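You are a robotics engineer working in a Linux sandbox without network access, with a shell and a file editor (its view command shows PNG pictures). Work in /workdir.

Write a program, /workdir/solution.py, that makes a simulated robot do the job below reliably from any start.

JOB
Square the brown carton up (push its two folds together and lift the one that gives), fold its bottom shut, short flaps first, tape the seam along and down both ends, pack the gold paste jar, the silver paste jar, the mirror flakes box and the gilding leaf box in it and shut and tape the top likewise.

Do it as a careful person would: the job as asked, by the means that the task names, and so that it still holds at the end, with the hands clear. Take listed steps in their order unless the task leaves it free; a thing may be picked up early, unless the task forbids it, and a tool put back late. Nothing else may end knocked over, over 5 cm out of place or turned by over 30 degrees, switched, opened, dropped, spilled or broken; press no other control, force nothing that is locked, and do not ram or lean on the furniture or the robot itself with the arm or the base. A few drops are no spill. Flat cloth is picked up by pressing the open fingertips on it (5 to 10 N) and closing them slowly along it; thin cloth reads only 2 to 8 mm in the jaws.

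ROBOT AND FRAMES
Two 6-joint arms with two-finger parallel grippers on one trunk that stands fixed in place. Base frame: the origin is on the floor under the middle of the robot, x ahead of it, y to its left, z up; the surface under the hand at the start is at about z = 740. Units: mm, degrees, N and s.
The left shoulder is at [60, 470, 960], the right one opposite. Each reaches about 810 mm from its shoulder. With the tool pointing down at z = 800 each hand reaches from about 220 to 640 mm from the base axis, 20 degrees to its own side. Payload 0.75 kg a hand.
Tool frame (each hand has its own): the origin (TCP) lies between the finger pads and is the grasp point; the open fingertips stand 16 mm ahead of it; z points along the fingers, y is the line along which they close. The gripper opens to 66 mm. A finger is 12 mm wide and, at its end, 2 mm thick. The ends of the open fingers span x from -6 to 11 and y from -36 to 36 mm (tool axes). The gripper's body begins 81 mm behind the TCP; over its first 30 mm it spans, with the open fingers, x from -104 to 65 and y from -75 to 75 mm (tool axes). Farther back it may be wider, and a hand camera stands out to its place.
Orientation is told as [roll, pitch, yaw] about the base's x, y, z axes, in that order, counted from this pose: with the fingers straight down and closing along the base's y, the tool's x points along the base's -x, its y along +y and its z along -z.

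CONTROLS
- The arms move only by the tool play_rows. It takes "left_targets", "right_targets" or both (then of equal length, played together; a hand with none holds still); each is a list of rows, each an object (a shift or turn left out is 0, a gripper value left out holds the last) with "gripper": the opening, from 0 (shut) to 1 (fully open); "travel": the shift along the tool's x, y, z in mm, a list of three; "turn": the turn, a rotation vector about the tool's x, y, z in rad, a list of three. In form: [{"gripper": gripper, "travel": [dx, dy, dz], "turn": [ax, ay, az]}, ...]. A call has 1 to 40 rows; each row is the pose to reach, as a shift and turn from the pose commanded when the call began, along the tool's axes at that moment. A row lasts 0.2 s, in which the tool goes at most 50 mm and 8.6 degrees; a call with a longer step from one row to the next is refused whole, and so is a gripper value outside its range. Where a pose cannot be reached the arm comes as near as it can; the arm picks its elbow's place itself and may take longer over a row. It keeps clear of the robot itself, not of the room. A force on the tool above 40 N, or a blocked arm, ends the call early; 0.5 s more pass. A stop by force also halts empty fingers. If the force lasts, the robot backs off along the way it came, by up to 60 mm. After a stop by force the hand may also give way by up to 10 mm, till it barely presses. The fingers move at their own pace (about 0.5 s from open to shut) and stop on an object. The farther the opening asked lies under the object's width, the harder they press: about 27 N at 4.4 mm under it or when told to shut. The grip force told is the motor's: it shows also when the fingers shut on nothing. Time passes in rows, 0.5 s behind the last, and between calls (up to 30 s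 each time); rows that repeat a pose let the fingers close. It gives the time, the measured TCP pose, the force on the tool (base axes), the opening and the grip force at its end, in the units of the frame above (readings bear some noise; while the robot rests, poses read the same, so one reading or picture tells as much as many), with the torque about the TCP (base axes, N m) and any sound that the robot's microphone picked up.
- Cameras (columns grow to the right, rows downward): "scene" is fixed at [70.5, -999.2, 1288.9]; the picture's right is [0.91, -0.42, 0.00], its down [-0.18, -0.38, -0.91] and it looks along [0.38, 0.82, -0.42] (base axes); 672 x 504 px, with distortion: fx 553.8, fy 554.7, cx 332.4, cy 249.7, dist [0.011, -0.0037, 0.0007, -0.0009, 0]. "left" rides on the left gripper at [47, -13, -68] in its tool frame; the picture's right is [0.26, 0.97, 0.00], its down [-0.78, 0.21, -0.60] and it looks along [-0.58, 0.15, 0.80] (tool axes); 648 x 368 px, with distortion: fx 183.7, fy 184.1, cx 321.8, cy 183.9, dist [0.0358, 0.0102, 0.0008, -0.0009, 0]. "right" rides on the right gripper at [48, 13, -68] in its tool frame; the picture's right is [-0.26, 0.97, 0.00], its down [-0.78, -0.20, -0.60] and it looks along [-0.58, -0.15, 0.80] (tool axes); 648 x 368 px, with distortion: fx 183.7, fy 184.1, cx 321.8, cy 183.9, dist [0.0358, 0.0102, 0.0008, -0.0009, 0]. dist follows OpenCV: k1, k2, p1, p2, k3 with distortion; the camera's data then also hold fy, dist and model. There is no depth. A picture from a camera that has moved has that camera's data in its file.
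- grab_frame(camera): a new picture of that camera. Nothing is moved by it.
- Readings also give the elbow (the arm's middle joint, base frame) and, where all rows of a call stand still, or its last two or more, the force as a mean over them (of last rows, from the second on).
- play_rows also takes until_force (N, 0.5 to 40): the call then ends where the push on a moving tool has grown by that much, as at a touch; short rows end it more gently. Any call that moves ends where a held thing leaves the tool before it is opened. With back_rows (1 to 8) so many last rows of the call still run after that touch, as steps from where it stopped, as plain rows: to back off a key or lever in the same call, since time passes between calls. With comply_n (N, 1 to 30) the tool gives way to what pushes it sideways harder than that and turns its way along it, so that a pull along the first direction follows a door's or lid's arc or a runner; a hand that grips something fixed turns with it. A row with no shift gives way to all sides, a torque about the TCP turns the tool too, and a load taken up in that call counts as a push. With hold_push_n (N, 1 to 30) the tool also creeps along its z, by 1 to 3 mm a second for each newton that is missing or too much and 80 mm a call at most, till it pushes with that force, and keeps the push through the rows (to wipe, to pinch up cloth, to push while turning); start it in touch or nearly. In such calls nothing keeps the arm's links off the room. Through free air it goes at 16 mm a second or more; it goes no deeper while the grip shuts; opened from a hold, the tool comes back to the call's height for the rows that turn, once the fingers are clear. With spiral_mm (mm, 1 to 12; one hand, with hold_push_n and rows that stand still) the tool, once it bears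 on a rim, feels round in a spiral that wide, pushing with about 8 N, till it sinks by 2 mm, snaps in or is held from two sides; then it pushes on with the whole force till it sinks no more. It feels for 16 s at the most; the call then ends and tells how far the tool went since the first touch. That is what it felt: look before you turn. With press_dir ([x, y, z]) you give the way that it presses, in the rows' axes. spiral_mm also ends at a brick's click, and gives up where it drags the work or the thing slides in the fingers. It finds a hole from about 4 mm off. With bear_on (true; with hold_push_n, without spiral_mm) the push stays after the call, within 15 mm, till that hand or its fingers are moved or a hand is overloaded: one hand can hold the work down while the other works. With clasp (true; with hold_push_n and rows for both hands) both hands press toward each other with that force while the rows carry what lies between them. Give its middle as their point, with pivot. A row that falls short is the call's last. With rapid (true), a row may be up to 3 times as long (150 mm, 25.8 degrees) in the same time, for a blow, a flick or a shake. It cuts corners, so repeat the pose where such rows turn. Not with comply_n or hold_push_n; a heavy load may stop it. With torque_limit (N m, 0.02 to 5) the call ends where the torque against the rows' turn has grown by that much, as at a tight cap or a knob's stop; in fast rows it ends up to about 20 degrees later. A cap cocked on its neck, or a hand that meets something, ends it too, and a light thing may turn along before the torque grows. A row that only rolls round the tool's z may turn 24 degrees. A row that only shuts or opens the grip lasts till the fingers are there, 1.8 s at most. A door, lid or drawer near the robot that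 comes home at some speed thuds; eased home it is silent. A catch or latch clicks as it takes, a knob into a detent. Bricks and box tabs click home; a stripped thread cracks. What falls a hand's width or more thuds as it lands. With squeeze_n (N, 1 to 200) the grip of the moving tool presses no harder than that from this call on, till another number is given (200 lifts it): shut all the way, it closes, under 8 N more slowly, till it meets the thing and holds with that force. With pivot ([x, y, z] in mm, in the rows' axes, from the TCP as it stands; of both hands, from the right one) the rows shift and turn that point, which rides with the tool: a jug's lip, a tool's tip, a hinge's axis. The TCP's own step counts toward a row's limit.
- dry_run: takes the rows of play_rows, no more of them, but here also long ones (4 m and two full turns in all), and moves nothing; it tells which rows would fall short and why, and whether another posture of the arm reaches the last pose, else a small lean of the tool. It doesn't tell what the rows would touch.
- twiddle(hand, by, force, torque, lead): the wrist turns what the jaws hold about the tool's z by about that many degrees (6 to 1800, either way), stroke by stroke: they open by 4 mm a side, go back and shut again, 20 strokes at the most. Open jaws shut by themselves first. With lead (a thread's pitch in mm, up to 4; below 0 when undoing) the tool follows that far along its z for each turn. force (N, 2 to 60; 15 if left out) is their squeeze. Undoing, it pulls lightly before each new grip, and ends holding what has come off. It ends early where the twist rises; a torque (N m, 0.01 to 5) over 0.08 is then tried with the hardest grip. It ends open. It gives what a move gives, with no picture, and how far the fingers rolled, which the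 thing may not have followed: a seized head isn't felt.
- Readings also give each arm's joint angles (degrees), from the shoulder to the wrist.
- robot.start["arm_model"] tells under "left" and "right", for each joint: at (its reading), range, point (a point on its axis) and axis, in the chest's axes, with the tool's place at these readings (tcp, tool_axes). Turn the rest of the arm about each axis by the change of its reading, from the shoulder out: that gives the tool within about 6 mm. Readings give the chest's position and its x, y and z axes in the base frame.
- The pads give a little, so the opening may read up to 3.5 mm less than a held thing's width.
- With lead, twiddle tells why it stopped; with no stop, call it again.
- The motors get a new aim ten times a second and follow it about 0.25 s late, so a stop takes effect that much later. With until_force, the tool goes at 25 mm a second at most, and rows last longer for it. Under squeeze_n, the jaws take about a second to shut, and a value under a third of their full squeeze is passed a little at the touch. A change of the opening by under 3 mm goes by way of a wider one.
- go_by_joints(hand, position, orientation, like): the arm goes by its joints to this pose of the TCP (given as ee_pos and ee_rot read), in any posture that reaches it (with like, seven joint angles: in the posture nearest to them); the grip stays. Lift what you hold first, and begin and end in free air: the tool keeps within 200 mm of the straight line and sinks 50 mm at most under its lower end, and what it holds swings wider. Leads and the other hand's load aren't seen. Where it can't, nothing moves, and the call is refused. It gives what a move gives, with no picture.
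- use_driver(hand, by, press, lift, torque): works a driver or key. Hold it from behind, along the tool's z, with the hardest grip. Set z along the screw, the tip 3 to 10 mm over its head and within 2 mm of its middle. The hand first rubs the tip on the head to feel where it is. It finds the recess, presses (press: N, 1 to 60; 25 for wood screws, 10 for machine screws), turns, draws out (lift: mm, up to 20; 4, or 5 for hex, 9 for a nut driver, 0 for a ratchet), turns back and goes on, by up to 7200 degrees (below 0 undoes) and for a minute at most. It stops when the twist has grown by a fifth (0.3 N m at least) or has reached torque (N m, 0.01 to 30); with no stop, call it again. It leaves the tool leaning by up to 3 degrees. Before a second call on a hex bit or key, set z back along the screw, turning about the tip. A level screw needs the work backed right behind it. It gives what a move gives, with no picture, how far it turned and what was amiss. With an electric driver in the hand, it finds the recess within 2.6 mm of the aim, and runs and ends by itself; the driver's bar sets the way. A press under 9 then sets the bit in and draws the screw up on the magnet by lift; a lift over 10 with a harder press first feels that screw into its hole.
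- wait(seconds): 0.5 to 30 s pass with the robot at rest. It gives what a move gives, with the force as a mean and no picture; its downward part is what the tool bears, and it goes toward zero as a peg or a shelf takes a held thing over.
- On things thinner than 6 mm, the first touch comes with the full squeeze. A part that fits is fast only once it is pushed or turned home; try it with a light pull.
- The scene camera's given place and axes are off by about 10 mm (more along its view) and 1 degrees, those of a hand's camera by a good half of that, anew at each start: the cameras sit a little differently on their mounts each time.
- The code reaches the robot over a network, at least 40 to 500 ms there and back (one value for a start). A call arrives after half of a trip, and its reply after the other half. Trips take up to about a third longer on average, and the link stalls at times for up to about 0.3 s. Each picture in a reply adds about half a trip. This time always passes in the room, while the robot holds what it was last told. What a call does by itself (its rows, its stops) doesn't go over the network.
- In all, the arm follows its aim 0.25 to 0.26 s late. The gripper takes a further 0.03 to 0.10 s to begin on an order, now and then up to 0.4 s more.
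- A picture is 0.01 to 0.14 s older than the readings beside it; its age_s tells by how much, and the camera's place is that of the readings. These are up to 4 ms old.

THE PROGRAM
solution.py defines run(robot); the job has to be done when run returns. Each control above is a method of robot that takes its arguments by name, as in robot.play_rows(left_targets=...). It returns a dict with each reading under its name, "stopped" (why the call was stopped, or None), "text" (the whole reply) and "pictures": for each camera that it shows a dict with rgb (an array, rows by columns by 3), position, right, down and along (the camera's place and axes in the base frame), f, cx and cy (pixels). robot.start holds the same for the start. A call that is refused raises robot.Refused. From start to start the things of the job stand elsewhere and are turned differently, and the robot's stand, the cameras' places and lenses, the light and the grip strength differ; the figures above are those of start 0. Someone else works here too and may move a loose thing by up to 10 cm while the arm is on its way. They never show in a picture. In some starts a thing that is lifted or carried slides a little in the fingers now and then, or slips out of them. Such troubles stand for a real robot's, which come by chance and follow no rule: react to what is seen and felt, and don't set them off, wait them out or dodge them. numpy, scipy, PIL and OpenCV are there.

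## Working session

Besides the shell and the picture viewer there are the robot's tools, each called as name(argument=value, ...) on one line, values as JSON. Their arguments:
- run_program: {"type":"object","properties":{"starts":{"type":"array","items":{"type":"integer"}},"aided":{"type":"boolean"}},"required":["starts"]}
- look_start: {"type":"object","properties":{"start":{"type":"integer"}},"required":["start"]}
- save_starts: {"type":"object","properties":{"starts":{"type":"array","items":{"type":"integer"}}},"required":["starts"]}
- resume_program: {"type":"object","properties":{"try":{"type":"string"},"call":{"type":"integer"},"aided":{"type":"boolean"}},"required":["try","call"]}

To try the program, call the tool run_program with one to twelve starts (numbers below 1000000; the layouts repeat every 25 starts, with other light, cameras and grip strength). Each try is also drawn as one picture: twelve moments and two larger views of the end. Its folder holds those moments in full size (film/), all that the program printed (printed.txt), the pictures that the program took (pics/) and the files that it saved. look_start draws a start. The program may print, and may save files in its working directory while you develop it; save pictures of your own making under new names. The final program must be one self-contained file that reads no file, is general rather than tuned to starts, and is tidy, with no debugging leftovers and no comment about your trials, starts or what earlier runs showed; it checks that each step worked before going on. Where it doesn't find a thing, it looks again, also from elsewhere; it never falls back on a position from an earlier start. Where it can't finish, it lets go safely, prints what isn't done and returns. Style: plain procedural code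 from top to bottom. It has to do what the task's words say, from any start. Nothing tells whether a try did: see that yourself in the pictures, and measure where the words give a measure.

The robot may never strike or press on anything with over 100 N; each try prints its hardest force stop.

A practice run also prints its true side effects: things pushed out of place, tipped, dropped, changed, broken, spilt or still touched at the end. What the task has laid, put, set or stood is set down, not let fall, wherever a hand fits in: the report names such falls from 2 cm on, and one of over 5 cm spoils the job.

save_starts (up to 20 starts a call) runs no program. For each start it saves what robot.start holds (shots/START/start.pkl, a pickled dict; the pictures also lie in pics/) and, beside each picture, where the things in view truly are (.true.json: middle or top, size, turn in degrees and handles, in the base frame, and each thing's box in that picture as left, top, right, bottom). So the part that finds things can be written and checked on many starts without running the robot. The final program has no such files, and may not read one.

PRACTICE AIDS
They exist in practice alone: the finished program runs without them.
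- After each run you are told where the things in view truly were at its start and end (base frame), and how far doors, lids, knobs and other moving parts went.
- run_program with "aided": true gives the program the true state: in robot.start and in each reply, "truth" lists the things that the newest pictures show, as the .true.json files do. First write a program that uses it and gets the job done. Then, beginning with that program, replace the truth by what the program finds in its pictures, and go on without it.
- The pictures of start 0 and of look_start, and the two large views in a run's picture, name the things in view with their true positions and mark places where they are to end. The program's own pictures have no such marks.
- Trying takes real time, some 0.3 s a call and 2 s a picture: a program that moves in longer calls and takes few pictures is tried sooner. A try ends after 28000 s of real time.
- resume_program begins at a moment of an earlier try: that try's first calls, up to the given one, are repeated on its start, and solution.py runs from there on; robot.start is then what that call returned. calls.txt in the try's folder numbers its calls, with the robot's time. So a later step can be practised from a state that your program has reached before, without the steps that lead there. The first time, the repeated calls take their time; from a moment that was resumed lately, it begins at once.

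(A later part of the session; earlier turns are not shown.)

```bash
cd /workdir/dev && cat room.py see.py main.py
```

```text
def hand_balls(hand, opening):
    """Balls (x, y, z, radius in the tool's frame) that cover the hand; the first twelve are the fingers."""
    fingers = [(x, s * (opening / 2 + y), z, r) for x, y, z, r in ((3.5, 2, 11, 5), (2, 5, -5, 10), (-10, 12, -25, 11), (10, 12, -25, 11),
                                                                  (-16, 16, -48, 14), (16, 16, -48, 14)) for s in (-1, 1)]
    bar = [(x, y, -85, 16) for x in (-10, 10) for y in (-63, -38, -13, 13, 38, 63)]
    return np.array(fingers + bar + [(54, 13 * SIDE[hand], -82, 13), (33, 13 * SIDE[hand], -84, 9), (-92, 0, -113, 30),
                                     (-52, 0, -125, 20), (-8, 0, -120, 34), (0, 0, -155, 38), (0, 0, -200, 36)])


def arm_balls(hand, q, opening, held=None):
    pose, elbow, wrist, _ = chain(hand, q)
    balls = np.vstack([hand_balls(hand, opening), (held or S["held"])[hand]])
    t = np.arange(1, 7)[:, None] / 6
    points = np.vstack([pose[0] + balls[:, :3] @ pose[1].T, wrist + t * (elbow - wrist), elbow + t[:4] * (shoulder(hand) - elbow)])
    return S["base"][hand][0] + points @ S["base"][hand][1].T, np.r_[balls[:, 3], [36] * 10]


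def box_distance(points, box):
    p, R, half = box
    d = np.abs((points - p) @ R) - half
    return np.linalg.norm(np.maximum(d, 0), axis=-1) + np.minimum(d.max(-1), 0)


def clearance(hand, path, boxes, opening=66, first=0):
    """The least gap between the arm on this path and the boxes, leaving out the first balls."""
    balls = [arm_balls(hand, q, opening) for q in path]
    points = np.array([p[first:] for p, _ in balls])
    return min([(box_distance(points, box) - balls[0][1][first:]).min() for box in boxes] + [999])


def arm_gap(paths, opening=66):
    gaps = []
    for k in range(max(map(len, paths.values()))):
        (a, ra), (b, rb) = [arm_balls(h, paths[h][min(k, len(paths[h]) - 1)], opening) for h in SIDE]
        gaps.append((np.linalg.norm(a[:, None] - b, axis=2) - ra[:, None] - rb).min())
    return min(gaps)


def ease(path):
    """Degrees that a joint path keeps from the joints' ends, the stretched elbow and the straight wrist."""
    q = np.array(path)
    return min((q - Q_MIN).min(), (Q_MAX - q).min(), (q[:, 2].min() - 20) / 2, np.abs(q[:, 4]).min() - 6)


def trace(hand, poses, q=None):
    """The joint path through these poses, or None where the arm can't follow them."""
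    path = []
    for pose in poses:
        q = joints_for(hand, pose, q)
        if q is None or (path and np.abs(q - path[-1]).max() > 25):
            return None
        path.append(q)
    return path


TABLE_TOP = (vec(500, 0, TABLE - 100), np.eye(3), vec(1000, 2000, 100))
STAND = (vec(-120, 0, 733), np.eye(3), vec(300, 605, 100))
BOARD, FLAP = 3.4, 72
CORNERS = np.array([(x, y, z) for x in (-1, 1) for y in (-1, 1) for z in (-1, 1)])
ITEMS = {"gold paste jar": vec(52, 52, 36), "silver paste jar": vec(52, 52, 36),
         "mirror flakes box": vec(80, 46, 34), "gilding leaf box": vec(85, 50, 28)}
ROLLER, GUN_HUB, GUN_GRIP = vec(141.5, -51, 0), vec(36.5, 8.5, 0), vec(-56, -17, 0)
# How the tape gun can rest, as the height of its middle and its axes: flat on its side plate, or on edge in three ways.
GUN_RESTS = [(29, np.eye(3))] + [(z, rot(Y, pitch) @ rot(X, 90)) for z, pitch in ((87.5, 129.6), (48.9, 200.9), (45.4, -6.6))]


def corners(box):
    return box[0] + (CORNERS * box[2]) @ box[1].T


def block(pose, middle, half):
    return pose[0] + pose[1] @ middle, pose[1], vec(*half)


def drum(box):
    ring = [(*cs(a), z) for a in range(0, 360, 15) for z in (-1, 1)]
    return box[0] + (ring * box[2]) @ box[1].T


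def panels(C, wall=90, bends=(0,) * 8):
    """The carton's walls and flaps as boxes. C's x runs along the seam and its z toward the end whose flaps are the
    first four bends: the short ones at -x and +x, then the long ones at -y and +y."""
    c, s = cs(wall)
    walls = [(-100 * X, vec(-s, -c, 0), 70, 41.6), (100 * X, vec(s, c, 0), 70, 41.6),
             (vec(70 * c, -70 * s, 0), -Y, 100, 45.5), (vec(-70 * c, 70 * s, 0), Y, 100, 45.5)]
    boxes = []
    for k, (middle, out, half, high) in enumerate(walls):
        middle, along = middle + out * BOARD / 2, vec(out[1], -out[0], 0)
        boxes.append((middle, np.column_stack([along, out, Z]), vec(half + 1, BOARD / 2, high + 1)))
        for end, bend in (1, bends[k]), (-1, bends[k + 4]):
            R = rot(along, end * bend) @ np.column_stack([along, out, Z])
            boxes.append((middle + end * (high * Z + FLAP / 2 * R[:, 2]), R, vec(half - 3, BOARD / 2, FLAP / 2)))
    return [compose(C, box) + box[2:] for box in boxes]


def lying(x, y, yaw, wall):
    """The carton's pose as it lies on a long wall with its middle at x, y; z is toward the top flaps."""
    c, s = cs(wall)
    return compose((vec(x, y, TABLE), rot(Z, yaw)), (vec(70 * c, 0, BOARD + 70 * s), rot(X, -90)))


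def item_box(name, at):
    return vec(at[0], at[1], TABLE + S["size"][name][2] / 2), rot(Z, at[2]), S["size"][name] / 2


def item_points(name, at, top_only=False):
    points = (drum if "jar" in name else corners)(item_box(name, at))
    return points[1::2] if top_only else points


def gun_on_table(at):
    """at holds the gun's place and turn, and the number of the way it rests."""
    z, R = GUN_RESTS[int(at[3])]
    return vec(at[0], at[1], TABLE + z), rot(Z, at[2]) @ R


def gun_boxes(G):
    return [block(G, vec(-88, -17, 0), (65, 11, 17)), block(G, GUN_HUB, (54, 54, 25)), block(G, vec(110, -40, 0), (44, 24, 29))]


def on_table(boxes):
    return [box for box in boxes if corners(box)[:, 2].min() < TABLE + 45]


def plan_gap(points, boxes):
    """How far points are from the boxes, seen from above."""
    gaps = [np.full(points.shape[:-1], 999.0)]
    for box in boxes:
        (x, y), size, yaw = cv2.minAreaRect(corners(box)[:, :2].astype(np.float32))
        gaps.append(box_distance(points, (vec(x, y, 0), rot(Z, yaw), vec(*size, 9999) / 2)))
    return np.min(gaps, 0)


def gun_parts(G):
    return [("handle", corners(gun_boxes(G)[0])), ("roll", drum(gun_boxes(G)[1]))]


def ramp(x, a, b):
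    return np.clip((x - a) / (b - a), 0, 1)


def balance_colours(views):
    """Find the gains for red and blue that take each camera's colour cast out of the pale blue table."""
    points = GRID[20:100:2, 70:210:2] + TABLE * Z
    for name in S["mount"]:
        rgb = np.vstack([lookup(cv2.blur(v["rgb"], (5, 5)), project(v, points))[in_sight(v, points)] for v in views if v["name"] == name]) + 1.0
        rgb = rgb[(rgb.max(1) < 240) & (rgb.sum(1) > 200)]
        S["gain"][name] = 1, 1
        if len(rgb) > 100:
            r, g, b = rgb[np.argsort(rgb[:, 0] / rgb[:, 2])][len(rgb) // 10:len(rgb) // 2].mean(0)
            S["gain"][name] = np.clip([0.865 * g / r, 1.15 * g / b], 0.8, 1.25).tolist()


def likeness(view, name):
    """For each pixel, how much (0 to 255) its colour is that of the named thing. A name with "+" also takes the thing's glare."""
    if "table" not in view:
        r, g, b = np.moveaxis(cv2.GaussianBlur(view["rgb"].astype(np.float32), (0, 0), 0.7), -1, 0)
        white = max(205, np.percentile(np.maximum(r, b)[::3, ::3], 99.9))
        burnt = ramp(np.maximum(r, b) / white, 0.94, 0.98)
        r, b = (c * (gain + (1 - gain) * burnt) for c, gain in zip((r, b), S["gain"][view["name"]]))
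        light = r + g + b + 30
        warm, green = (r - b) / light, (g - (r + b) / 2) / light
        table = ramp(-warm, 0.02, 0.06) * np.maximum(ramp(np.abs(green), 0.035, 0.018), burnt)
        around = lambda a: cv2.blur(a * table, (61, 61)) / (cv2.blur(table, (61, 61)) + 0.01)
        paler = ramp(warm / np.minimum(around(warm), -0.02), 0.8, 0.55) * ramp(light / (around(light) + 1), 0.75, 0.95)
        brown = ramp(warm, 0.01, 0.08) * ramp(green, -0.03, -0.012) * np.maximum(ramp(green - 0.08 * warm, 0.035, 0.02), burnt)
        maps = {"table": np.maximum(table, burnt * ramp(warm, 0.02, 0)),
                "carton": np.maximum(brown, 0.55 * ramp(np.minimum(r, g) / white, 0.91, 0.96) * ramp(warm, -0.014, -0.004)),
                "handle": ramp(warm, 0.08, 0.2) * ramp(-green, 0.04, 0.09),
                "roll": ramp(warm, 0.1, 0.24),
                "gold paste jar": ramp(warm, 0.01, 0.08) * np.interp(green - 0.08 * warm, [-0.03, -0.01, 0.008, 0.025], [0, 0.55, 0.6, 1]),
                "silver paste jar": paler * ramp(warm, 0.06, 0.03) * ramp(np.abs(green), 0.022, 0.012),
                "mirror flakes box": ramp(-warm, 0.02, 0.06) * ramp(green - 0.02 * burnt, 0.012, 0.03),
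                "gilding leaf box": ramp(-green, 0.02, 0.045) * ramp(warm, 0.1, 0.05), "glare": paler, "brown": brown}
        view.update({key: np.uint8(255 * values) for key, values in maps.items()})
    if name not in view:
        view[name] = np.maximum(view[name[:-1]], np.uint8(view["glare"] * (1 - view["brown"] / 255 * ("gold" not in name))))
    return view[name]


def lookup(image, pixels):
    h, w = image.shape[:2]
    return image[np.clip(pixels[..., 1] + 0.5, 0, h - 1).astype(int), np.clip(pixels[..., 0] + 0.5, 0, w - 1).astype(int)]


def cone(eye, points):
    """The corners on a convex part's outline as seen from the eye, and the inward normals of the planes through them."""
    d = points - eye
    c = d @ frame(unit(d).mean(0), vec(0.6, 0.7, 0.3))
    ring = cv2.convexHull((c[:, :2] / np.maximum(c[:, 2:], 1)).astype(np.float32), returnPoints=False)[:, 0]
    return ring, unit(np.cross(d[ring], d[np.roll(ring, -1)]))


def in_sight(view, points, margin=0.04):
    """Which points are in the picture and not behind fingers or arms."""
    cam = camera(view)
    d = unit(points - cam[0])
    seen = in_picture(view, project(view, points, cam)) & (d @ cam[1][:, 2] > 0.3)
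    if view["name"] in SIDE:
        p, R = pose_at(view["name"], view["q"] + S["offset"][view["name"]])
        finger = np.array([(x, view["width"] / 2 + y, z) for xs, ys, z in (((-2, 9), (0, 2), 16), ((-28, 28), (3, 28), -45),
                                                                           ((-28, 0), (3, 28), -70)) for x in xs for y in ys])
        for side in -1, 1:
            seen &= (d @ cone(cam[0], p + (finger * (1, side, 1)) @ R.T)[1].T < -margin).any(-1)
    if "balls" not in view:
        balls = [arm_balls(h, q + S["offset"][h], opening, view.get("held")) for h, (q, opening) in view["arms"].items()]
        view["balls"] = [np.concatenate(b) for b in zip(*balls)]
    centres, radii = view["balls"][0] - cam[0], view["balls"][1] + 4
    ahead = np.clip(d @ centres.T, 0, np.linalg.norm(points - cam[0], axis=-1, keepdims=True))
    return seen & ((centres**2).sum(1) - 2 * ahead * (d @ centres.T) + ahead**2 > radii**2).all(-1)


def outline(view, parts):
    """Points on the parts' visible outline: their weights on the parts' corners, outward normals in the picture, and names."""
    cam, points = camera(view), np.vstack([p for _, p in parts])
    cones = [cone(cam[0], p) for _, p in parts]
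    firsts = np.cumsum([0] + [len(p) for _, p in parts])
    rows = []
    for k, (ring, normals) in enumerate(cones):
        i, j = firsts[k] + ring, firsts[k] + np.roll(ring, -1)
        run = np.r_[0, np.cumsum(np.linalg.norm(unit(points[i] - cam[0]) - unit(points[j] - cam[0]), axis=1))]
        step = max(4 / view["f"], run[-1] / 40)
        at = np.interp(np.arange(step / 2, run[-1], step), run, np.arange(len(run)))
        e = at.astype(int)
        rows.append(np.c_[i[e], j[e], at - e, -normals[e], 0 * e + k])
    rows = np.vstack(rows)
    (i, j), t, out, owner = rows[:, :2].T.astype(int), rows[:, 2], rows[:, 3:6], rows[:, 6].astype(int)
    weights = np.eye(len(points))[i] * (1 - t[:, None]) + np.eye(len(points))[j] * t[:, None]
    spots, names = weights @ points, np.array([n for n, _ in parts])[owner]
    keep, far = in_sight(view, spots), np.linalg.norm(spots - cam[0], axis=1)
    for (name, part), (_, normals) in zip(parts, cones):
        matters = (names == name) | (np.linalg.norm(part.mean(0) - cam[0]) < far)
        for px in 0.3, 2, 4:
            keep &= ~(matters & ((unit(spots - cam[0]) + out * px / view["f"]) @ normals.T > 0).all(1))
    here = project(view, spots, cam)
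    normal = unit((project(view, spots + 0.2 * unit(points[j] - points[i]), cam) - here)[:, ::-1] * (1, -1))
    keep &= names != "other"
    return weights[keep], normal[keep], names[keep]


def linearise(shape, x, views):
    """For each view: the outline's pixels, how they change with x, their normals and names."""
    lines = [outline(view, shape(x)) for view in views]
    pixels = []
    for dx in np.vstack([np.eye(len(x)) * 0.05, 0 * x]):
        points = np.vstack([p for _, p in shape(x + dx)])
        pixels.append([project(view, line[0] @ points) for view, line in zip(views, lines)])
    return [(p[-1], np.stack([(q - p[-1]) / 0.05 for q in p[:-1]], -1)) + line[1:] for p, line in zip(zip(*pixels), lines)]


def likeness_at(view, names, pixels):
    values = np.zeros(pixels.shape[:-1], np.float32)
    for name in set(names):
        values[names == name] = lookup(likeness(view, name), pixels[names == name]) / 255
    return values


def search(shape, x0, sigma, views, rounds=7, tries=400):
    """Coarse fit: draw values round x0 and home in on those that put the things' colours inside the outline only."""
    random, x, spread = np.random.default_rng(0), x0, np.diag(sigma**2.0)
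    for k in range(rounds):
        dx = random.multivariate_normal(0 * x0, spread, tries)
        score = -(((x + dx - x0) / sigma)**2).sum(1) / 2
        for view, (pixels, J, normals, names) in zip(views, linearise(shape, x, views)):
            moved = pixels[:, None] + np.swapaxes(J @ dx.T, 1, 2)
            for px in (4, 10) if k < rounds / 2 else (2, 5):
                score += (likeness_at(view, names, moved - px * normals[:, None])
                          * (1 - likeness_at(view, names, moved + px * normals[:, None]))).sum(0)
        best = dx[np.argsort(-score)[:tries // 14]]
        x, spread = x + best.mean(0), 0.75 * np.cov(best.T) + 0.25 * spread
    return x


def edge_offsets(view, pixels, normals, names, reach):
    """How far along its normal each outline point is from the edge in the picture, and whether one was found."""
    s = np.arange(-reach - 4, reach + 4.1, 0.5)
    line = pixels[:, None] + s[:, None] * normals[:, None]
    like = likeness_at(view, names, line)
    step = correlate1d(like, np.r_[[1] * 6, 0, 0, 0, [-1] * 6] / 6, axis=1, mode="nearest")
    across = normals[:, None, ::-1] * (1, -1)
    colour = sum(cv2.remap(view["rgb"].astype(np.float32), (line + t * across).astype(np.float32), None, cv2.INTER_LINEAR) for t in (-1, 0, 1))
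    slope = np.linalg.norm(gaussian_filter1d(colour / 3, 1.2, axis=1, order=1), axis=2)
    slope_peak = (slope >= np.roll(slope, 1, 1)) & (slope >= np.roll(slope, -1, 1)) & (np.abs(s) <= reach)
    k = np.clip((slope_peak * np.sqrt(slope) * np.maximum(step, 0)**2 * np.exp(-(s / reach)**2)).argmax(1), 1, len(s) - 2)
    n = np.arange(len(k))
    a, b, c = slope[n, k - 1], slope[n, k], slope[n, k + 1]
    return s[k] + 0.25 * np.clip((c - a) / (2 * b - a - c + 1e-6), -1, 1), slope_peak[n, k] & (step[n, k] > 0.35)


def refine(shape, x, x0, sigma, views, reaches=(6, 3, 2.5)):
    """Fine fit to the edges in the pictures. Gives the values, and the share of the first thing's outline that was found;
    an edge is only missed where the table is behind it."""
    for reach in reaches:
        rows = []
        for view, (pixels, J, normals, names) in zip(views, linearise(shape, x, views)):
            if len(pixels):
                due = lookup(S["room"], cell_of(on_level(view, pixels, TABLE))) * (rays(view, pixels)[:, 2] < 0) > 10
                rows.append((np.einsum("ij,ijk->ik", normals, J), *edge_offsets(view, pixels, normals, names, reach), due, names))
        if not rows:
            return x, 0.0
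        A, miss, found, due, names = map(np.concatenate, zip(*rows))
        dx = 0 * x
        for scale in np.geomspace(reach / 2, 0.5, 6):
            w = found / (1 + ((miss - A @ dx) / scale)**2)
            dx = np.linalg.solve((A.T * w) @ A + np.diag(sigma**-2.0), (A.T * w) @ miss + (x0 - x) / sigma**2)
        x = x + dx
    own = names == shape(x)[0][0]
    good = own & found & (np.abs(miss - A @ dx) < 1.5)
    return x, good.sum() / ((good | own & due).sum() + 3)


def fit(shape, x0, sigma, views, rounds=4):
    return refine(shape, search(shape, x0, sigma, views, rounds, 50 * rounds), x0, 2 * sigma, views, (5, 3, 2.5))


ARM_SIGMA = vec(1, 1, 1, 3, 3, 3, 6, 6, 6, 0.7, 0.7, 0.7, 5, 5, 5, 1, 1, 1)


def set_arm(hand, x):
    R = rot(x[15:18], 1)
    S["offset"][hand], S["mount"][hand], S["base"][hand] = x[:6], x[6:12], (shoulder(hand) - R @ shoulder(hand) + x[12:15], R)


def carton_parts(boxes):
    return [("carton", corners(box)) for box in boxes]


def belied(boxes, views):
    """The share of the carton's most doubtful panel where the pictures show something else."""
    spots = np.array(list(product(np.linspace(-0.8, 0.8, 7), [0], np.linspace(-0.7, 0.7, 4))))
    points = np.vstack([p + (spots * half) @ R.T for p, R, half in boxes])
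    seen = np.array([in_sight(view, points) for view in views])
    other = seen & [lookup(likeness(view, "carton"), project(view, points)) < 60 for view in views]
    return (other.sum(0).reshape(len(boxes), -1).sum(1) / (seen.sum(0).reshape(len(boxes), -1).sum(1) + 20)).max()


def flat_boxes(at):
    return panels(lying(*at, 2.2), 2.2)


CELL = 5
GRID = np.stack(np.meshgrid(np.arange(150, 851.0, CELL), np.arange(-850, 501.0, CELL), [0], indexing="ij"), -1)[:, :, 0]


def cell_of(points):
    return (points[..., 1::-1] - GRID[0, 0, 1::-1]) / CELL


def plan_view(views, name, z, cells=GRID):
    """The likeness on a level over the table, averaged over the views that see each cell; near, steep views count most."""
    total, count, points = 0, 0.02, cells + (TABLE + z) * Z
    for view in views:
        d = camera(view)[0] - points
        weight = in_sight(view, points) * np.maximum(unit(d)[..., 2], 0)**3
        total, count = total + weight * lookup(likeness(view, name), project(view, points)) / 255, count + weight
    return (total / count).astype(np.float32)


def matches(terms, yaws, bias=0, count=1):
    """The places and turns at which the stamps (functions of x and y) add up highest over their maps."""
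    span = np.arange(-62, 63) * CELL
    x, y = np.meshgrid(span, span, indexing="ij")
    scores, found = [], []
    for yaw in yaws:
        c, s = cs(yaw)
        kernels = [(m, stamp(c * x + s * y, c * y - s * x).astype(np.float32)) for m, stamp in terms]
        scores.append(bias + sum(cv2.filter2D(m, -1, k / k.sum(), borderType=cv2.BORDER_CONSTANT) for m, k in kernels))
    score, turn = np.max(scores, 0), np.argmax(scores, 0)
    for _ in range(count):
        cell = np.unravel_index(score.argmax(), score.shape)
        found.append(vec(*GRID[cell][:2], yaws[turn[cell]]))
        score[np.linalg.norm(GRID - GRID[cell], axis=-1) < 50] = -99
    return found


def oblong(x0, y0, a, b, rim=0):
    """A stamp: a rectangle, or the rim round it."""
    def inside(x, y):
        out = np.maximum(np.abs(x - x0) - a, np.abs(y - y0) - b)
        return (out > 5) & (out < 5 + rim) if rim else out < 0
    return inside


def spot_flat(views):
    brown, blue = plan_view(views, "carton", 8), plan_view(views, "table", 0)
    return matches([(brown - blue, oblong(70, 0, 170, 116)), (blue, oblong(70, 0, 170, 116, 35))], range(-180, 0, 6))[0]


def right_way_round(flat, views):
    """The flat's outline is the same after a half turn; the dark slots between its upper flaps are not."""
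    ways = [flat, np.r_[flat[:2] + 140 * vec(*cs(flat[2])), wrap(flat[2] + 180)]]
    dark = [0, 0]
    for k, (x, y, yaw) in enumerate(ways):
        points = vec(x, y, TABLE + 10) + np.array([[(u, v, 0) for u in range(28, 53)] for v in (-100, -80, -60, 60, 80, 100)]) @ rot(Z, yaw).T
        for view in views:
            red = lookup(view["rgb"], project(view, points))[..., 0] + 9.0
            dark[k] += (in_sight(view, points).all(1) * (1 - red.min(1) / np.median(red, 1))).sum()
    return ways[int(np.argmax(dark))]


def fit_item(name, at, views):
    """An item's place and turn from a guess, and the share of its outline that bears this out. Where a box matches far
    better lying on its side, its width and height are exchanged."""
    def trial():
        fits = []
        for colour in name + "+", name:
            fits.append(fit(lambda x: [(colour, item_points(name, x, "silver" in name))] + others, at, vec(12, 12, 14), views))
            if fits[-1][1] > 0.6:
                break
        return max(fits, key=lambda f: f[1])
    others = [("other", item_points(n, a)) for n, a in S["items"].items() if n != name]
    others += [("other", corners(box)) for box in S["carton"] if box[0][2] > TABLE + 20]
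    found, size = trial(), S["size"][name]
    if "box" in name and 0.15 < found[1] < 0.6:
        S["size"][name] = size[[0, 2, 1]]
        tipped = trial()
        if tipped[1] > max(0.62, found[1] + 0.25):
            return tipped
        S["size"][name] = size
    return found


def spot_item(name, views):
    """Search the table for an item: rather near where it last was or, at first, near the other items."""
    a, b, high = S["size"][name] / (2, 2, 1)
    own = plan_view(views, name, high if "silver" in name else 0.6 * high)
    others = [item_box(n, at) for n, at in S["items"].items() if n != name]
    taken = on_table(S["carton"]) + others
    bias = -1.0 * ((S["room"] < 15) | (plan_gap(GRID, taken) < 15))
    if "clutter" in S:
        bias -= 3 * ramp(np.linalg.norm(GRID[..., :2] - S["items"][name][:2], axis=-1), 130, 500) + 0.5 * (S["clutter"] < 10)
    elif others:
        bias -= ramp(plan_gap(GRID, others), 330, 530)
    blue = plan_view(views, "table", high)
    terms = [(2 * np.sqrt(own) - blue, oblong(0, 0, a - 4, b - 4)), (2 * blue - own, oblong(0, 0, a, b, 20))]
    guesses = matches(terms, range(0, 180, 15 if "box" in name else 180), bias, 1 if "box" in name else 4)
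    if "box" in name:
        guesses = [guesses[0] + (0, 0, turn) for turn in (0, 45, 90, 135)]
    fits = [(at, share * (plan_gap(at, taken) > 12)) for at, share in (fit_item(name, guess, views) for guess in guesses)]
    merit = 0.8 * cv2.dilate(cv2.blur(own, (3, 3)), np.ones((9, 9))) + np.maximum(bias, -1) / 3
    return fits[np.argmax([share + lookup(merit, cell_of(at)) - 0.02 * k for k, (at, share) in enumerate(fits)])]


def missing(views):
    """The items at whose places a view shows bare table."""
    def bare(name, view):
        middle, R, half = item_box(name, S["items"][name])
        points = middle + (list(product(np.linspace(-1, 1, 5), repeat=3)) * half) @ R.T
        table, own = (lookup(likeness(view, n), project(view, points)).mean() for n in ("table", name))
        return table - 3 * own > 200 and in_sight(view, points).all()
    return [name for name in S["items"] if name not in S["faint"] and any(bare(name, view) for view in views)]


def fit_gun(at, views):
    """The gun's place from a guess, and how well the outlines of its rounded handle and its roll bear this out."""
    def shape(x):
        (p, R, half), roll_box, _ = gun_boxes(gun_on_table([*x, at[3]]))
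        return [("handle", np.vstack([corners((p, R, half - 4 * (1 - axis))) for axis in np.eye(3)])), ("roll", drum(roll_box))]
    near = [view for view in views if view["name"] in SIDE]
    x, share = fit(shape, at[:3], vec(10, 10, 4), near)
    return np.r_[x, at[3]], 0.75 * share + 0.25 * refine(lambda v: shape(v)[::-1], x, x, vec(1, 1, 1), near, [2.5])[1]


def spot_gun(views):
    """Search the table for the gun, however it rests; the best of so many guesses has to match better than a single one."""
    fits = []
    for rest, (z, R) in enumerate(GUN_RESTS):
        marks = [("handle", R @ vec(x, -17, 0), 9) for x in (-135, -50)] + [("roll", R @ GUN_HUB, 20 if rest else 40)]
        terms = [(plan_view(views, name, z + p[2]), oblong(*p[:2], half, half)) for name, p, half in marks]
        fits += [fit_gun(np.r_[at, rest], views) for at in matches(terms, range(-180, 180, 6), -1.0 * (S["room"] < 30), 2)]
        if max(share for _, share in fits) > 0.68:
            break
    at, share = max(fits, key=lambda f: f[1])
    return at, share - 0.15


def map_table(views):
    """For each cell, how far it is inside the table's edge."""
    blue = cv2.morphologyEx(np.uint8(plan_view(views, "table", 0) > 0.6), cv2.MORPH_OPEN, np.ones((3, 3)))
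    _, labels, stats, _ = cv2.connectedComponentsWithStats(blue * np.uint8(GRID[..., 0] > 185))
    cells = np.argwhere((stats[labels, 4] > 500) & (labels > 0))[:, ::-1].astype(np.int32)
    return CELL * cv2.distanceTransform(cv2.fillConvexPoly(0 * blue, cv2.convexHull(cells), 1), cv2.DIST_L2, 5)


def map_clutter(views, known):
    """For each cell, how far it is from whatever else stands on the table."""
    other = (plan_view(views, "table", 0) < 0.12) & (S["room"] > 15) & (plan_gap(GRID, known) > 15)
    return CELL * cv2.distanceTransform(1 - cv2.morphologyEx(np.uint8(other), cv2.MORPH_OPEN, np.ones((6, 6))), cv2.DIST_L2, 5).clip(0, 99)


def calibrate(views):
    """Find how the arms and cameras truly sit, and where the flat carton lies, from its outline in all views."""
    flat, S["room"] = spot_flat(views), map_table(views)
    arms = []
    for hand in SIDE:
        def one(x):
            set_arm(hand, x)
            return carton_parts(flat_boxes(x[18:]))
        own, x0, sigma = [v for v in views if v["name"] == hand], np.r_[np.zeros(18), flat], np.r_[ARM_SIGMA, 25, 25, 6]
        arms.append(refine(one, search(one, x0, sigma, own, 9), x0, sigma, own, (10, 6, 4))[0])

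    def both(x):
        set_arm("left", x[:18])
        set_arm("right", x[18:36])
        return carton_parts(flat_boxes(x[36:]))
    x, sigma, near = np.r_[arms[0][:18], arms[1]], np.r_[ARM_SIGMA, ARM_SIGMA, 99, 99, 99], [v for v in views if v["name"] in SIDE]
    for reaches in (12, 6, 3), (5, 3, 2.5):
        x[36:] = right_way_round(x[36:], near)
        x, share = refine(both, x, np.r_[np.zeros(36), x[36:]], sigma, near, reaches)

    def scene(seat):
        S["mount"]["scene"] = seat
        return carton_parts(flat_boxes(x[36:]))
    fit(scene, np.zeros(6), vec(8, 8, 8, 0.8, 0.8, 0.8), [v for v in views if v["name"] == "scene"], 7)
    return x[36:], share


def get_clear():
    """After a mishap: stop pushing, lift the hands, a laden one first, and put back what they hold."""
    for hand in sorted(BOTH, key=lambda h: not S["holds"][h]):
        reach = [mm for mm in (70, 35, 10) if trace(hand, [away(aim(hand), mm)], S["aim"][hand])]
        with suppress(Trouble):
            move({hand: away(aim(hand), max(reach, default=0))}, mm=10, push={hand: 0 * Z})
    for hand in BOTH:
        if S["holds"][hand] == "gun":
            put_gun_back()
        elif S["holds"][hand]:
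            _, name, at, pose = S["home"]
            if width(hand) > 15:
                travel({hand: away(pose, 70)})
                let_go(hand, pose)
                move({hand: away(pose, 65)})
            S["items"][name], S["holds"][hand], S["held"][hand] = at, None, NOTHING


def attempt(step):
    for k in range(6):
        try:
            if k:
                get_clear()
                if "stance" in S:
                    find_carton()
            return step()
        except Exception as trouble:
            why = trouble
    return str(why)


def run(robot):
    begin(robot)
    for hand in BOTH:
        resync(hand)
    for k, (_, step) in enumerate(STEPS):
        why = attempt(step)
        if why:
            print(f"Stopped: {why}. Not done: {', '.join(name for name, _ in STEPS[k:])}.")
            with suppress(Trouble, robot.Refused):
                get_clear()
            break
    with suppress(Trouble, robot.Refused):
        travel(REST, OPEN)
```

```bash
cd /workdir/dev && cat arm.py go.py
```

```text
from contextlib import suppress
from functools import partial
from itertools import islice, product

import cv2
import numpy as np
from scipy.ndimage import correlate1d, gaussian_filter1d
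from scipy.optimize import least_squares
from scipy.spatial.transform import Rotation as Rot

X, Y, Z = np.eye(3)
TABLE = 740.0
SIDE = {"left": -1, "right": 1}
DOWN = np.diag([-1.0, 1.0, -1.0])
FLANGE = np.array([[0, 0, 1.0], [0, 1, 0], [-1, 0, 0]])
HAND = 199.744
Q_MIN = np.array([-175, -104, 2, -175, -105, -175.0])
Q_MAX = np.array([175, 70, 178, 175, 126, 175.0])
# How far the servos give, in degrees per N m, and the dead band of their friction.
GIVE = np.array([0.3, 0.185, 0.12, 0.6, 0.3, 0.6])
STICK = np.array([0.13, 0.55, 0.42, 0.1, 0.2, 0.15])
STICK_LOAD = np.array([0, 0.08, 0, 0, 0, 0])
NOTHING = np.zeros((0, 4))

S = {}


class Trouble(Exception):
    pass


def vec(*a):
    return np.array(a, float)


def unit(v):
    return np.asarray(v, float) / (np.linalg.norm(v, axis=-1, keepdims=True) + 1e-12)


def cs(deg):
    return np.cos(np.radians(deg)), np.sin(np.radians(deg))


def rot(axis, deg):
    return cv2.Rodrigues(np.asarray(axis, float) * np.radians(deg))[0]


def turn_of(R):
    return Rot.from_matrix(R).as_rotvec(degrees=True)


def wrap(a, period=360):
    return (a + period / 2) % period - period / 2


def frame(z, y):
    """Tool axes with the fingers along z and closing as nearly along y as can be."""
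    z = unit(z)
    y = unit(y - z * (z @ y))
    return np.column_stack([np.cross(y, z), y, z])


def compose(a, b):
    return a[0] + a[1] @ b[0], a[1] @ b[1]


def inverse(a):
    return -a[1].T @ a[0], a[1].T


def nudge(a, x):
    return a[0] + x[:3], rot(x[3:6], 1) @ a[1]


def between(a, b, t):
    return a[0] + (b[0] - a[0]) * t, a[1] @ rot(turn_of(a[1].T @ b[1]), t)


def shoulder(hand):
    return vec(60, -470 * SIDE[hand], 960)


def chain(hand, q):
    """Tool pose, elbow, wrist and joint axes at the joint angles q."""
    s = SIDE[hand]
    R = rot(Z, s * q[0]) @ rot(Y, q[1])
    elbow = shoulder(hand) + R @ vec(59.55, 0, 300)
    R = R @ rot(Y, q[2] - 90)
    wrist = elbow + 300 * R[:, 0]
    axes = [s * Z, R[:, 1], R[:, 1], s * R[:, 0]]
    R = R @ rot(X, s * q[3]) @ rot(Y, q[4])
    axes += [R[:, 1], s * R[:, 0]]
    R = R @ rot(X, s * q[5])
    return (wrist + HAND * R[:, 0], R @ FLANGE), elbow, wrist, np.array(axes)


def fk(hand, q):
    return chain(hand, q)[0]


def weight_torque(hand, q):
    (p, R), elbow, wrist, axes = chain(hand, q)
    base = shoulder(hand)
    kg, at = S["load"][hand]
    parts = [(0.79, base + 0.74 * (elbow - base), 2), (0.74, elbow + 0.57 * (wrist - elbow), 3),
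             (0.81, p + R @ vec(-20, 0, -110), 6), (kg, p + R @ at, 6)]
    joints = np.array([base, base, elbow, wrist, wrist, wrist])
    torque = np.zeros(6)
    for mass, c, n in parts:
        arm = c - joints[:n]
        torque[:n] += mass * 9.81e-3 * (arm[:, 0] * axes[:n, 1] - arm[:, 1] * axes[:n, 0])
    return torque


def ik(hand, pose, near=None):
    """Joint angles for a tool pose (elbow up), or None where it is out of reach."""
    s = SIDE[hand]
    w = pose[0] - HAND * pose[1][:, 2] - shoulder(hand)
    d, upper = np.linalg.norm(w), np.hypot(59.55, 300)
    if not 20 < d < upper + 300:
        return None
    waist, rise = np.degrees([np.arctan2(w[1], w[0]), np.arcsin(w[2] / d)])
    q1 = 90 - rise - np.degrees(np.arccos((upper**2 + d * d - 300**2) / (2 * upper * d)) + np.arctan2(59.55, 300))
    dip = np.degrees(np.arccos((300**2 + d * d - upper**2) / (600 * d))) - rise
    M = (rot(Z, waist) @ rot(Y, dip)).T @ pose[1] @ FLANGE.T
    a, b, c = np.degrees([np.arctan2(M[1, 0], -M[2, 0]), np.arccos(np.clip(M[0, 0], -1, 1)), np.arctan2(M[0, 1], M[0, 2])])
    ways = [vec(s * waist, q1, dip - q1 + 90, wrap(s * a + f), k * b, wrap(s * c + f)) for f, k in ((0, 1), (180, -1))]
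    return ways[0] if near is None else min(ways, key=lambda q: np.abs(q - near).sum())


def read_pose(hand):
    r = S["last"]
    return vec(*r[hand + "_ee_pos"]), Rot.from_euler("xyz", r[hand + "_ee_rot"], degrees=True).as_matrix() @ DOWN


def read_joints(hand):
    told = np.delete(vec(*S["last"][hand + "_joint angles"]), 2)
    fine = ik(hand, read_pose(hand), told)
    return fine if fine is not None and np.abs(fine - told).max() < 0.5 else told


def true_joints(hand):
    return read_joints(hand) + S["offset"][hand]


def pose_at(hand, q):
    return compose(S["base"][hand], fk(hand, q))


def joints_for(hand, pose, near=None):
    return ik(hand, compose(inverse(S["base"][hand]), pose), near)


def tool(hand):
    return pose_at(hand, true_joints(hand))


def aim(hand):
    return pose_at(hand, S["aim"][hand])


def width(hand):
    return S["last"][hand + "_gripper_width"]


def resend(hand):
    p, R = S["sent"][hand]
    S["last"] = S["robot"].go_by_joints(hand=hand, position=p.tolist(), like=S["last"][hand + "_joint angles"],
                                        orientation=Rot.from_matrix(R @ DOWN).as_euler("xyz", degrees=True).tolist())


def resync(hand):
    """Take the place where the arm stands as its aim, and tell it so."""
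    for key in "lean", "trim":
        S[key][hand] = np.zeros(6)
    S["aim"][hand] = true_joints(hand)
    S["sent"][hand] = command(hand, S["aim"][hand], np.zeros(3))
    resend(hand)


def begin(robot):
    S.clear()
    S.update(robot=robot, last=robot.start, sent={}, aim={}, lean={}, trim={}, push={}, grip={h: 1.0 for h in SIDE},
             offset={h: np.zeros(6) for h in SIDE}, mount={h: np.zeros(6) for h in ("left", "right", "scene")},
             load={h: (0.0, np.zeros(3)) for h in SIDE}, held={h: NOTHING for h in SIDE},
             base={h: (np.zeros(3), np.eye(3)) for h in SIDE}, point={h: np.zeros(3) for h in SIDE},
             holds={h: None for h in SIDE}, gain={},
             size=dict(ITEMS), items={}, packed={}, maybe=[], faint=[], needed=[])


def push_torque(hand, q, force):
    (p, R), elbow, wrist, axes = chain(hand, q)
    return np.cross(axes, p + R @ S["point"][hand] - np.array([shoulder(hand)] * 2 + [elbow] + [wrist] * 3)) @ force / 1000


def command(hand, q, force, eased=False):
    """The pose to ask for so that the soft, sticky joints come to rest at q and push with this force."""
    S["lean"][hand] = np.clip(S["lean"][hand] + (q - S["aim"][hand]) / 0.12, -1, 1)
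    S["aim"][hand], S["push"][hand] = q, force
    torque = push_torque(hand, q, force) - weight_torque(hand, q)
    ahead = S["lean"][hand] * (STICK + STICK_LOAD * np.abs(torque)) * (not eased)
    return fk(hand, q - S["offset"][hand] + GIVE * torque + ahead + S["trim"][hand])


def steps(a, b, mm, deg):
    return max(np.linalg.norm(b[0] - a[0]) / mm, np.linalg.norm(turn_of(a[1].T @ b[1])) / deg)


def send(poses):
    """Play rows that lead through these poses. Gives the reason if the call was stopped."""
    rows = {}
    for h in poses:
        moves = [compose(inverse(S["sent"][h]), pose) for pose in poses[h]]
        rows[h + "_targets"] = [{"gripper": S["grip"][h], "travel": p.tolist(), "turn": np.radians(turn_of(R)).tolist()} for p, R in moves]
    S["last"] = S["robot"].play_rows(**rows)
    S["sent"].update({h: poses[h][-1] for h in poses})
    S["heard"] += str(S["last"].get("heard"))
    return S["last"]["stopped"]


def pace(hand, a, b):
    """The rows that a joint step takes; a stretched or laden arm goes slowly."""
    laden = S["load"][hand][0] > 0
    return max(abs(b[1] - a[1]) / 2.4, abs(b[2] - a[2]) / 4.5) * (laden or min(a[2], b[2]) < 50)


def play(paths, grip=None, push=None):
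    """Play joint paths while the pushes change evenly. Friction in the joints reads as force, and a stop comes from how
    much that reading changes within a call, so a strained arm is eased in a call of its own first."""
    S["heard"] = ""
    strained = [h for h in paths if np.linalg.norm(S["last"][h + "_contact_force"] + S["push"][h]) > 14]
    why = strained and send({h: [command(h, S["aim"][h], S["push"][h], True)] for h in strained})
    S["grip"].update(grip or {})
    count = max(map(len, paths.values()))
    paths = {h: np.array(path + path[-1:] * (count - len(path))) for h, path in paths.items()}
    push = {h: (push or {}).get(h, S["push"][h]) for h in paths}
    forces = {h: np.linspace(S["push"][h], push[h], count + 1) for h in paths}
    asked = {h: [S["sent"][h]] for h in paths}
    for k in range(count):
        n = max(pace(h, S["aim"][h], paths[h][k]) for h in paths)
        new = {h: command(h, paths[h][k], forces[h][k + 1]) for h in paths}
        n = int(max(n, *(steps(asked[h][-1], new[h], 49, 8.4) for h in paths))) + 1
        for h in paths:
            asked[h] += [between(asked[h][-1], new[h], (i + 1) / n) for i in range(n)]
    for first in range(1, len(asked[h]), 40):
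        why = why or send({h: asked[h][first:first + 40] for h in paths})
    if not why and any(steps(tool(h), aim(h), 45, 14) > 1 for h in paths):
        why = "a hand didn't get where it was sent"
    if why:
        for h in SIDE:
            (resync if h in paths else resend)(h)
        if "left the tool" not in why or any(S["holds"].values()):
            raise Trouble(why)
        k = np.argmin(sum(np.abs(paths[h] - S["aim"][h]).sum(1) for h in paths))
        play({h: list(paths[h][k:]) for h in paths}, push=push)


def solve(hand, poses, q=None):
    q = S["aim"][hand] if q is None else q
    path = []
    for pose in poses:
        q, before = joints_for(hand, pose, q), q
        if q is None or (q < Q_MIN + 1).any() or (q > Q_MAX - 1).any() or np.abs(q - before).max() > 45:
            raise Trouble(f"the {hand} hand can't reach {np.round(pose[0])}")
        path.append(q)
    return path


def move(goals, mm=30, deg=7, grip=None, push=None):
    """Straight moves of one or both hands, at mm and deg a row."""
    n = int(max(steps(aim(h), g, mm, deg) for h, g in goals.items())) + 1
    play({h: solve(h, [between(aim(h), g, (k + 1) / n) for k in range(n)]) for h, g in goals.items()}, grip, push)


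def swing_path(hand, goal, q0):
    """Joint path through free air: the wrist turns by its joints while the fingertips keep to a line."""
    q1, p0 = joints_for(hand, goal), pose_at(hand, q0)[0]
    if q1 is None:
        raise Trouble(f"the {hand} hand can't reach {np.round(goal[0])}")
    n = int(max(np.abs(q1 - q0).max() / 7.5, np.linalg.norm(goal[0] - p0) / 42)) + 1
    path = []
    for t in np.arange(1, n + 1) / n:
        q = q0 + (q1 - q0) * t
        low = p0[2] + (goal[0][2] - p0[2]) * t - pose_at(hand, q)[0][2]
        reach = np.linalg.norm((fk(hand, q)[0] - shoulder(hand))[:2])
        q[1] -= np.degrees(max(low, 0) / reach)
        path.append(q)
    return path


def swing(goals, grip=None):
    play({h: swing_path(h, g, S["aim"][h]) for h, g in goals.items()}, grip)


def hold(hands, rows=1, grip=None, push=None):
    play({h: [S["aim"][h]] * rows for h in hands}, grip, push)


def jaws(hand, opening):
    hold([hand], 2, {hand: opening})
    return width(hand)


def settle(*hands, within=1.5):
    """In free air: creep on until the hands are where they were sent."""
    for _ in range(3):
        off = [h for h in hands if np.linalg.norm(tool(h)[0] - aim(h)[0]) > within]
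        if not off:
            return
        for h in off:
            miss = S["aim"][h] - true_joints(h)
            stuck = miss * S["lean"][h] > 0
            S["trim"][h] = np.clip(np.where(stuck, S["trim"][h] + 0.8 * miss, 0.5 * S["trim"][h] + 0.3 * miss), -1.5, 1.5)
            S["lean"][h] = np.where(np.abs(miss) > 0.08, np.sign(miss), S["lean"][h])
        hold(off)


BOTH = ("left", "right")
OTHER = {"left": "right", "right": "left"}
SHUT, OPEN = dict.fromkeys(BOTH, 0), dict.fromkeys(BOTH, 1)
WORK = vec(376, -30, -19)
REST = {h: (vec(310, -370 * SIDE[h], 1030), rot(Z, 20 * SIDE[h]) @ DOWN) for h in SIDE}


def tip(p, R, at=(3.5, 0, 16)):
    """The tool's pose that puts the fingertips at p."""
    return p - R @ at, R


def up(pose, z):
    return pose[0] + z * Z, pose[1]


def away(pose, mm):
    return pose[0] + mm * unit(Z - pose[1][:, 2]), pose[1]


def slant(F, a, b, heading):
    """The tool pointing down, turned by heading and then tipped about F's x and y."""
    return F @ rot(vec(a, b, 0), 1) @ rot(Z, heading) @ DOWN


def bearing(hand, p):
    return np.degrees(np.arctan2(p[1] - shoulder(hand)[1], p[0] - shoulder(hand)[0]))


def stretch(hand, p):
    return np.linalg.norm(p[..., :2] - shoulder(hand)[:2], axis=-1)


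def things(but=None):
    gun = gun_boxes(gun_on_table(S["gun"])) if but != "gun" and S["holds"]["right"] != "gun" else []
    return (S["carton"] if but != "carton" else []) + gun + [item_box(n, at) for n, at in S["items"].items() if n != but]


def route(hand, goal, other_q):
    """A joint path to the goal that keeps clear of everything, by way of higher places nearer the shoulder if need be."""
    start, best = aim(hand), (-999, None)
    for k, (rise, pull) in enumerate([(None, 0), (0, 15), (50, 30), (110, 70), (60, 150), (170, 130), (130, 240)]):
        stops = [] if rise is None else [
            (vec(*p[:2], max(start[0][2], goal[0][2]) + rise) - min(pull, stretch(hand, p) - 230) * vec(*cs(bearing(hand, p)), 0), R)
            for p, R in (start, goal)]
        path = [S["aim"][hand]]
        try:
            for stop in stops + [goal]:
                path += swing_path(hand, stop, path[-1])
        except Trouble:
            continue
        opening = 66 * S["grip"][hand]
        gap = min(clearance(hand, path[1:], things() + [TABLE_TOP, STAND], opening), arm_gap({hand: path, OTHER[hand]: [other_q]}, opening))
        best = max(best, (gap - k / 2, path[1:]), key=lambda b: b[0])
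        if gap > 15:
            break
    if best[0] < -8:
        raise Trouble(f"the {hand} hand has no clear way to {np.round(goal[0])}")
    return best[1]


def travel(goals, grip=None):
    """Move through free air, the hands in the order given where they can't go together."""
    ends, paths = dict(S["aim"]), {}
    S["grip"].update(grip or {})
    for hand, goal in goals.items():
        paths[hand] = route(hand, goal, ends[OTHER[hand]])
        ends[hand] = paths[hand][-1]
    if len(paths) == 1 or arm_gap(paths) > 15:
        return play(paths)
    for hand in paths:
        play({hand: paths[hand]})


def look(*names):
    return [view_of(name, S["robot"].grab_frame(camera=name)["pictures"][name]) for name in names]


def gaze(hand, target, far=370, steep=47, aside=0):
    """A pose on the hand's own side from which its camera sees the target over the fingers."""
    R = rot(Z, bearing(hand, target) + aside) @ rot(Y, steep - 90) @ DOWN
    eye = target - far * R[:, 2]
    return tip(eye, R @ rot(Y, 12), (48, 13 * SIDE[hand], -68))


def look_at(target, steep=47, aside=0):
    """Pictures of a place from the scene camera and from each free hand that can get a view of it."""
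    goals, ends = {}, dict(S["aim"])
    for hand in sorted((h for h in BOTH if not S["holds"][h]), key=lambda h: stretch(h, target)):
        for pose in [gaze(hand, target, far, s, aside) for far, s in ((370, steep), (350, 62), (330, 75), (450, 42), (560, 35))] + [REST[hand]]:
            path = trace(hand, [pose])
            if path and ease(path) > 6 and stretch(hand, pose[0]) > 260:
                with suppress(Trouble):
                    ends[hand], goals[hand] = route(hand, pose, ends[OTHER[hand]])[-1], pose
                    break
    travel(goals, {hand: 1 for hand in goals})
    return look(*goals, "scene")


SURVEY = {"left": [(330, 260, 1000, 0, 10, 0), (260, 100, 970, -20, -10, -10), (300, 120, 910, -20, -30, -50),
                   (400, 100, 920, -30, 20, -120), (460, 280, 890, -40, 40, 10), (360, 140, 920, -50, 20, 30),
                   (280, 300, 980, -50, -40, 130), (300, 240, 940, -40, 30, 20)],
          "right": [(380, -180, 1020, 0, 10, 30), (260, -160, 1000, 20, -20, 30), (280, -440, 1020, 10, -40, 60),
                    (400, -460, 940, 40, 10, 60), (330, -450, 1000, 0, 10, -10), (460, -460, 940, 50, -30, -110),
                    (260, -360, 960, 50, -30, -100), (400, -340, 980, 20, 10, 10)]}


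def survey():
    """Look the table over from many sides, calibrate on the flat carton and find everything."""
    views = []
    for order in range(8), range(6, -1, -1):
        for k in order:
            swing({h: (vec(*p[k][:3]) + 25 * (order.step < 0) * Z, slant(np.eye(3), *p[k][3:])) for h, p in SURVEY.items()})
            views += look(*BOTH)
        views += look("scene")
        balance_colours(views)
        at, share = calibrate(views)
        if share > 0.6:
            break
    else:
        raise Trouble("I can't make out the flat carton")
    set_carton("lying", np.r_[at, 2.2])
    S["room"] = map_table(views)
    S["gun"] = spot_gun(views)[0]
    for name in sorted(ITEMS, key=lambda n: "jar" in n):
        S["items"][name], share = spot_item(name, views)
        if share < 0.35:
            find_item(name, [])
    S["clutter"] = map_clutter(views, things())


def find(what, at, fit_at, spot, views):
    """Fit a thing where it was; if it isn't there, search pictures from other places. Once those have shown that a thing
    is merely hard to make out from close by, a faint match will do."""
    for k, place in enumerate([None, at[:2], at[:2], (420, 120), (520, -100), (420, -380)]):
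        if k:
            views = views[-4:] + look_at(vec(*place, TABLE), 62, 25 * (-1)**k)
        new, share = fit_at(at, views)
        moved = np.linalg.norm(new[:2] - at[:2])
        if not k and share > (0.3 if moved < 7 else 0.45):
            return new
        if not k and share > 0.1 and moved < 20 and what in S["faint"]:
            return at
        if k and share < 0.55:
            new, share = spot(views)
        if k and share > 0.35:
            S["faint"] += [what] * int(np.linalg.norm(new[:2] - at[:2]) < 6)
            return new
    raise Trouble(f"I can't find the {what}")


def find_item(name, views):
    S["items"][name] = find(name, S["items"][name], lambda at, v: fit_item(name, at, v), lambda v: spot_item(name, v), views)


def find_missing(views):
    """Look for the items that are no longer where they were. Gives their names."""
    names = missing(views)
    for name in names:
        try:
            find_item(name, views)
        except Trouble:
            S["faint"].append(name)
    return names


def carton_boxes(stance, x):
    """x holds the carton's place and turn, the angle between its walls and, standing, the bends of the upper flaps."""
    if stance == "lying":
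        return panels(lying(*x), x[3])
    high, lower = (116.3, 0) if stance == "on its flaps" else (47.3, 90)
    return panels((vec(x[0], x[1], TABLE + high), rot(Z, x[2])), x[3], [*x[4:]] + [lower] * 4)


def set_carton(stance, x):
    S.update(stance=stance, at=x, carton=carton_boxes(stance, x))


def set_bends(short, long):
    set_carton(S["stance"], np.r_[S["at"][:4], short, short, long, long])


def fit_carton(stance, x, views, wide=1):
    near = [("other", corners(box)) for box in things("carton")]
    sigma = np.r_[7 * wide, 7 * wide, 2.5 * wide**0.7, 3 if x[3] > 10 else 0.5, 7, 7, 7, 7][:len(x)]
    return fit(lambda v: carton_parts(carton_boxes(stance, v)) + near, x, sigma, views, 5 if wide == 1 else 10)


def find_carton():
    """Measure the carton from both sides, starting from how it should be or else from how it may be."""
    stance, at = S["stance"], S["at"]
    others = [np.r_[at[:3], wall] for wall in (2.2, 87, 65, 35)] if stance == "lying" else [
        np.r_[at[:4], a, a, b, c] for a, b, c in ((0, 0, 0), (80, 0, 0), (88, 45, 45), (88, 40, 0), (90, 90, 90), (0, -54, -54))]
    guesses = [(stance, at, 1), (stance, at, 3), *[(*m, 5) for m in S["maybe"]], *[(stance, x, 3) for x in others], (stance, at, 8)]
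    for steep, aside in (47, 0), (62, 20), (40, -20):
        views = look_at(np.mean([box[0] for box in S["carton"]], 0), steep, aside)
        best = None, None, 0.3
        for stance, x, wide in guesses:
            x, share = fit_carton(stance, x, views, wide)
            merit = share - belied(carton_boxes(stance, x), views) / 2
            if share > 0.52 and merit > best[2] + 0.04:
                best = stance, x, merit
            if share > 0.7 and merit > 0.55:
                break
        if best[0]:
            S["maybe"] = []
            set_carton(*best[:2])
            return find_missing(views)
    raise Trouble("the carton isn't as it should be")


def same_place(a, b):
    return np.linalg.norm(a[:2] - b[:2]) < 8 and abs(a[2] - b[2]) < 3.5


def approach_carton(goals, grip):
    """Bring the hands up to the carton, and again if it or an item has been moved meanwhile."""
    for _ in range(3):
        travel(goals(), grip)
        views, before = look(*BOTH, "scene"), S["at"]
        x, share = fit_carton(S["stance"], before, views)
        if share > 0.4 and same_place(x, before) and not missing(views):
            return
        find_carton()
        find_missing(views)
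        keep_room()
        if same_place(before, S["at"]):
            return travel(goals(), grip)
    raise Trouble("the carton keeps moving")
```

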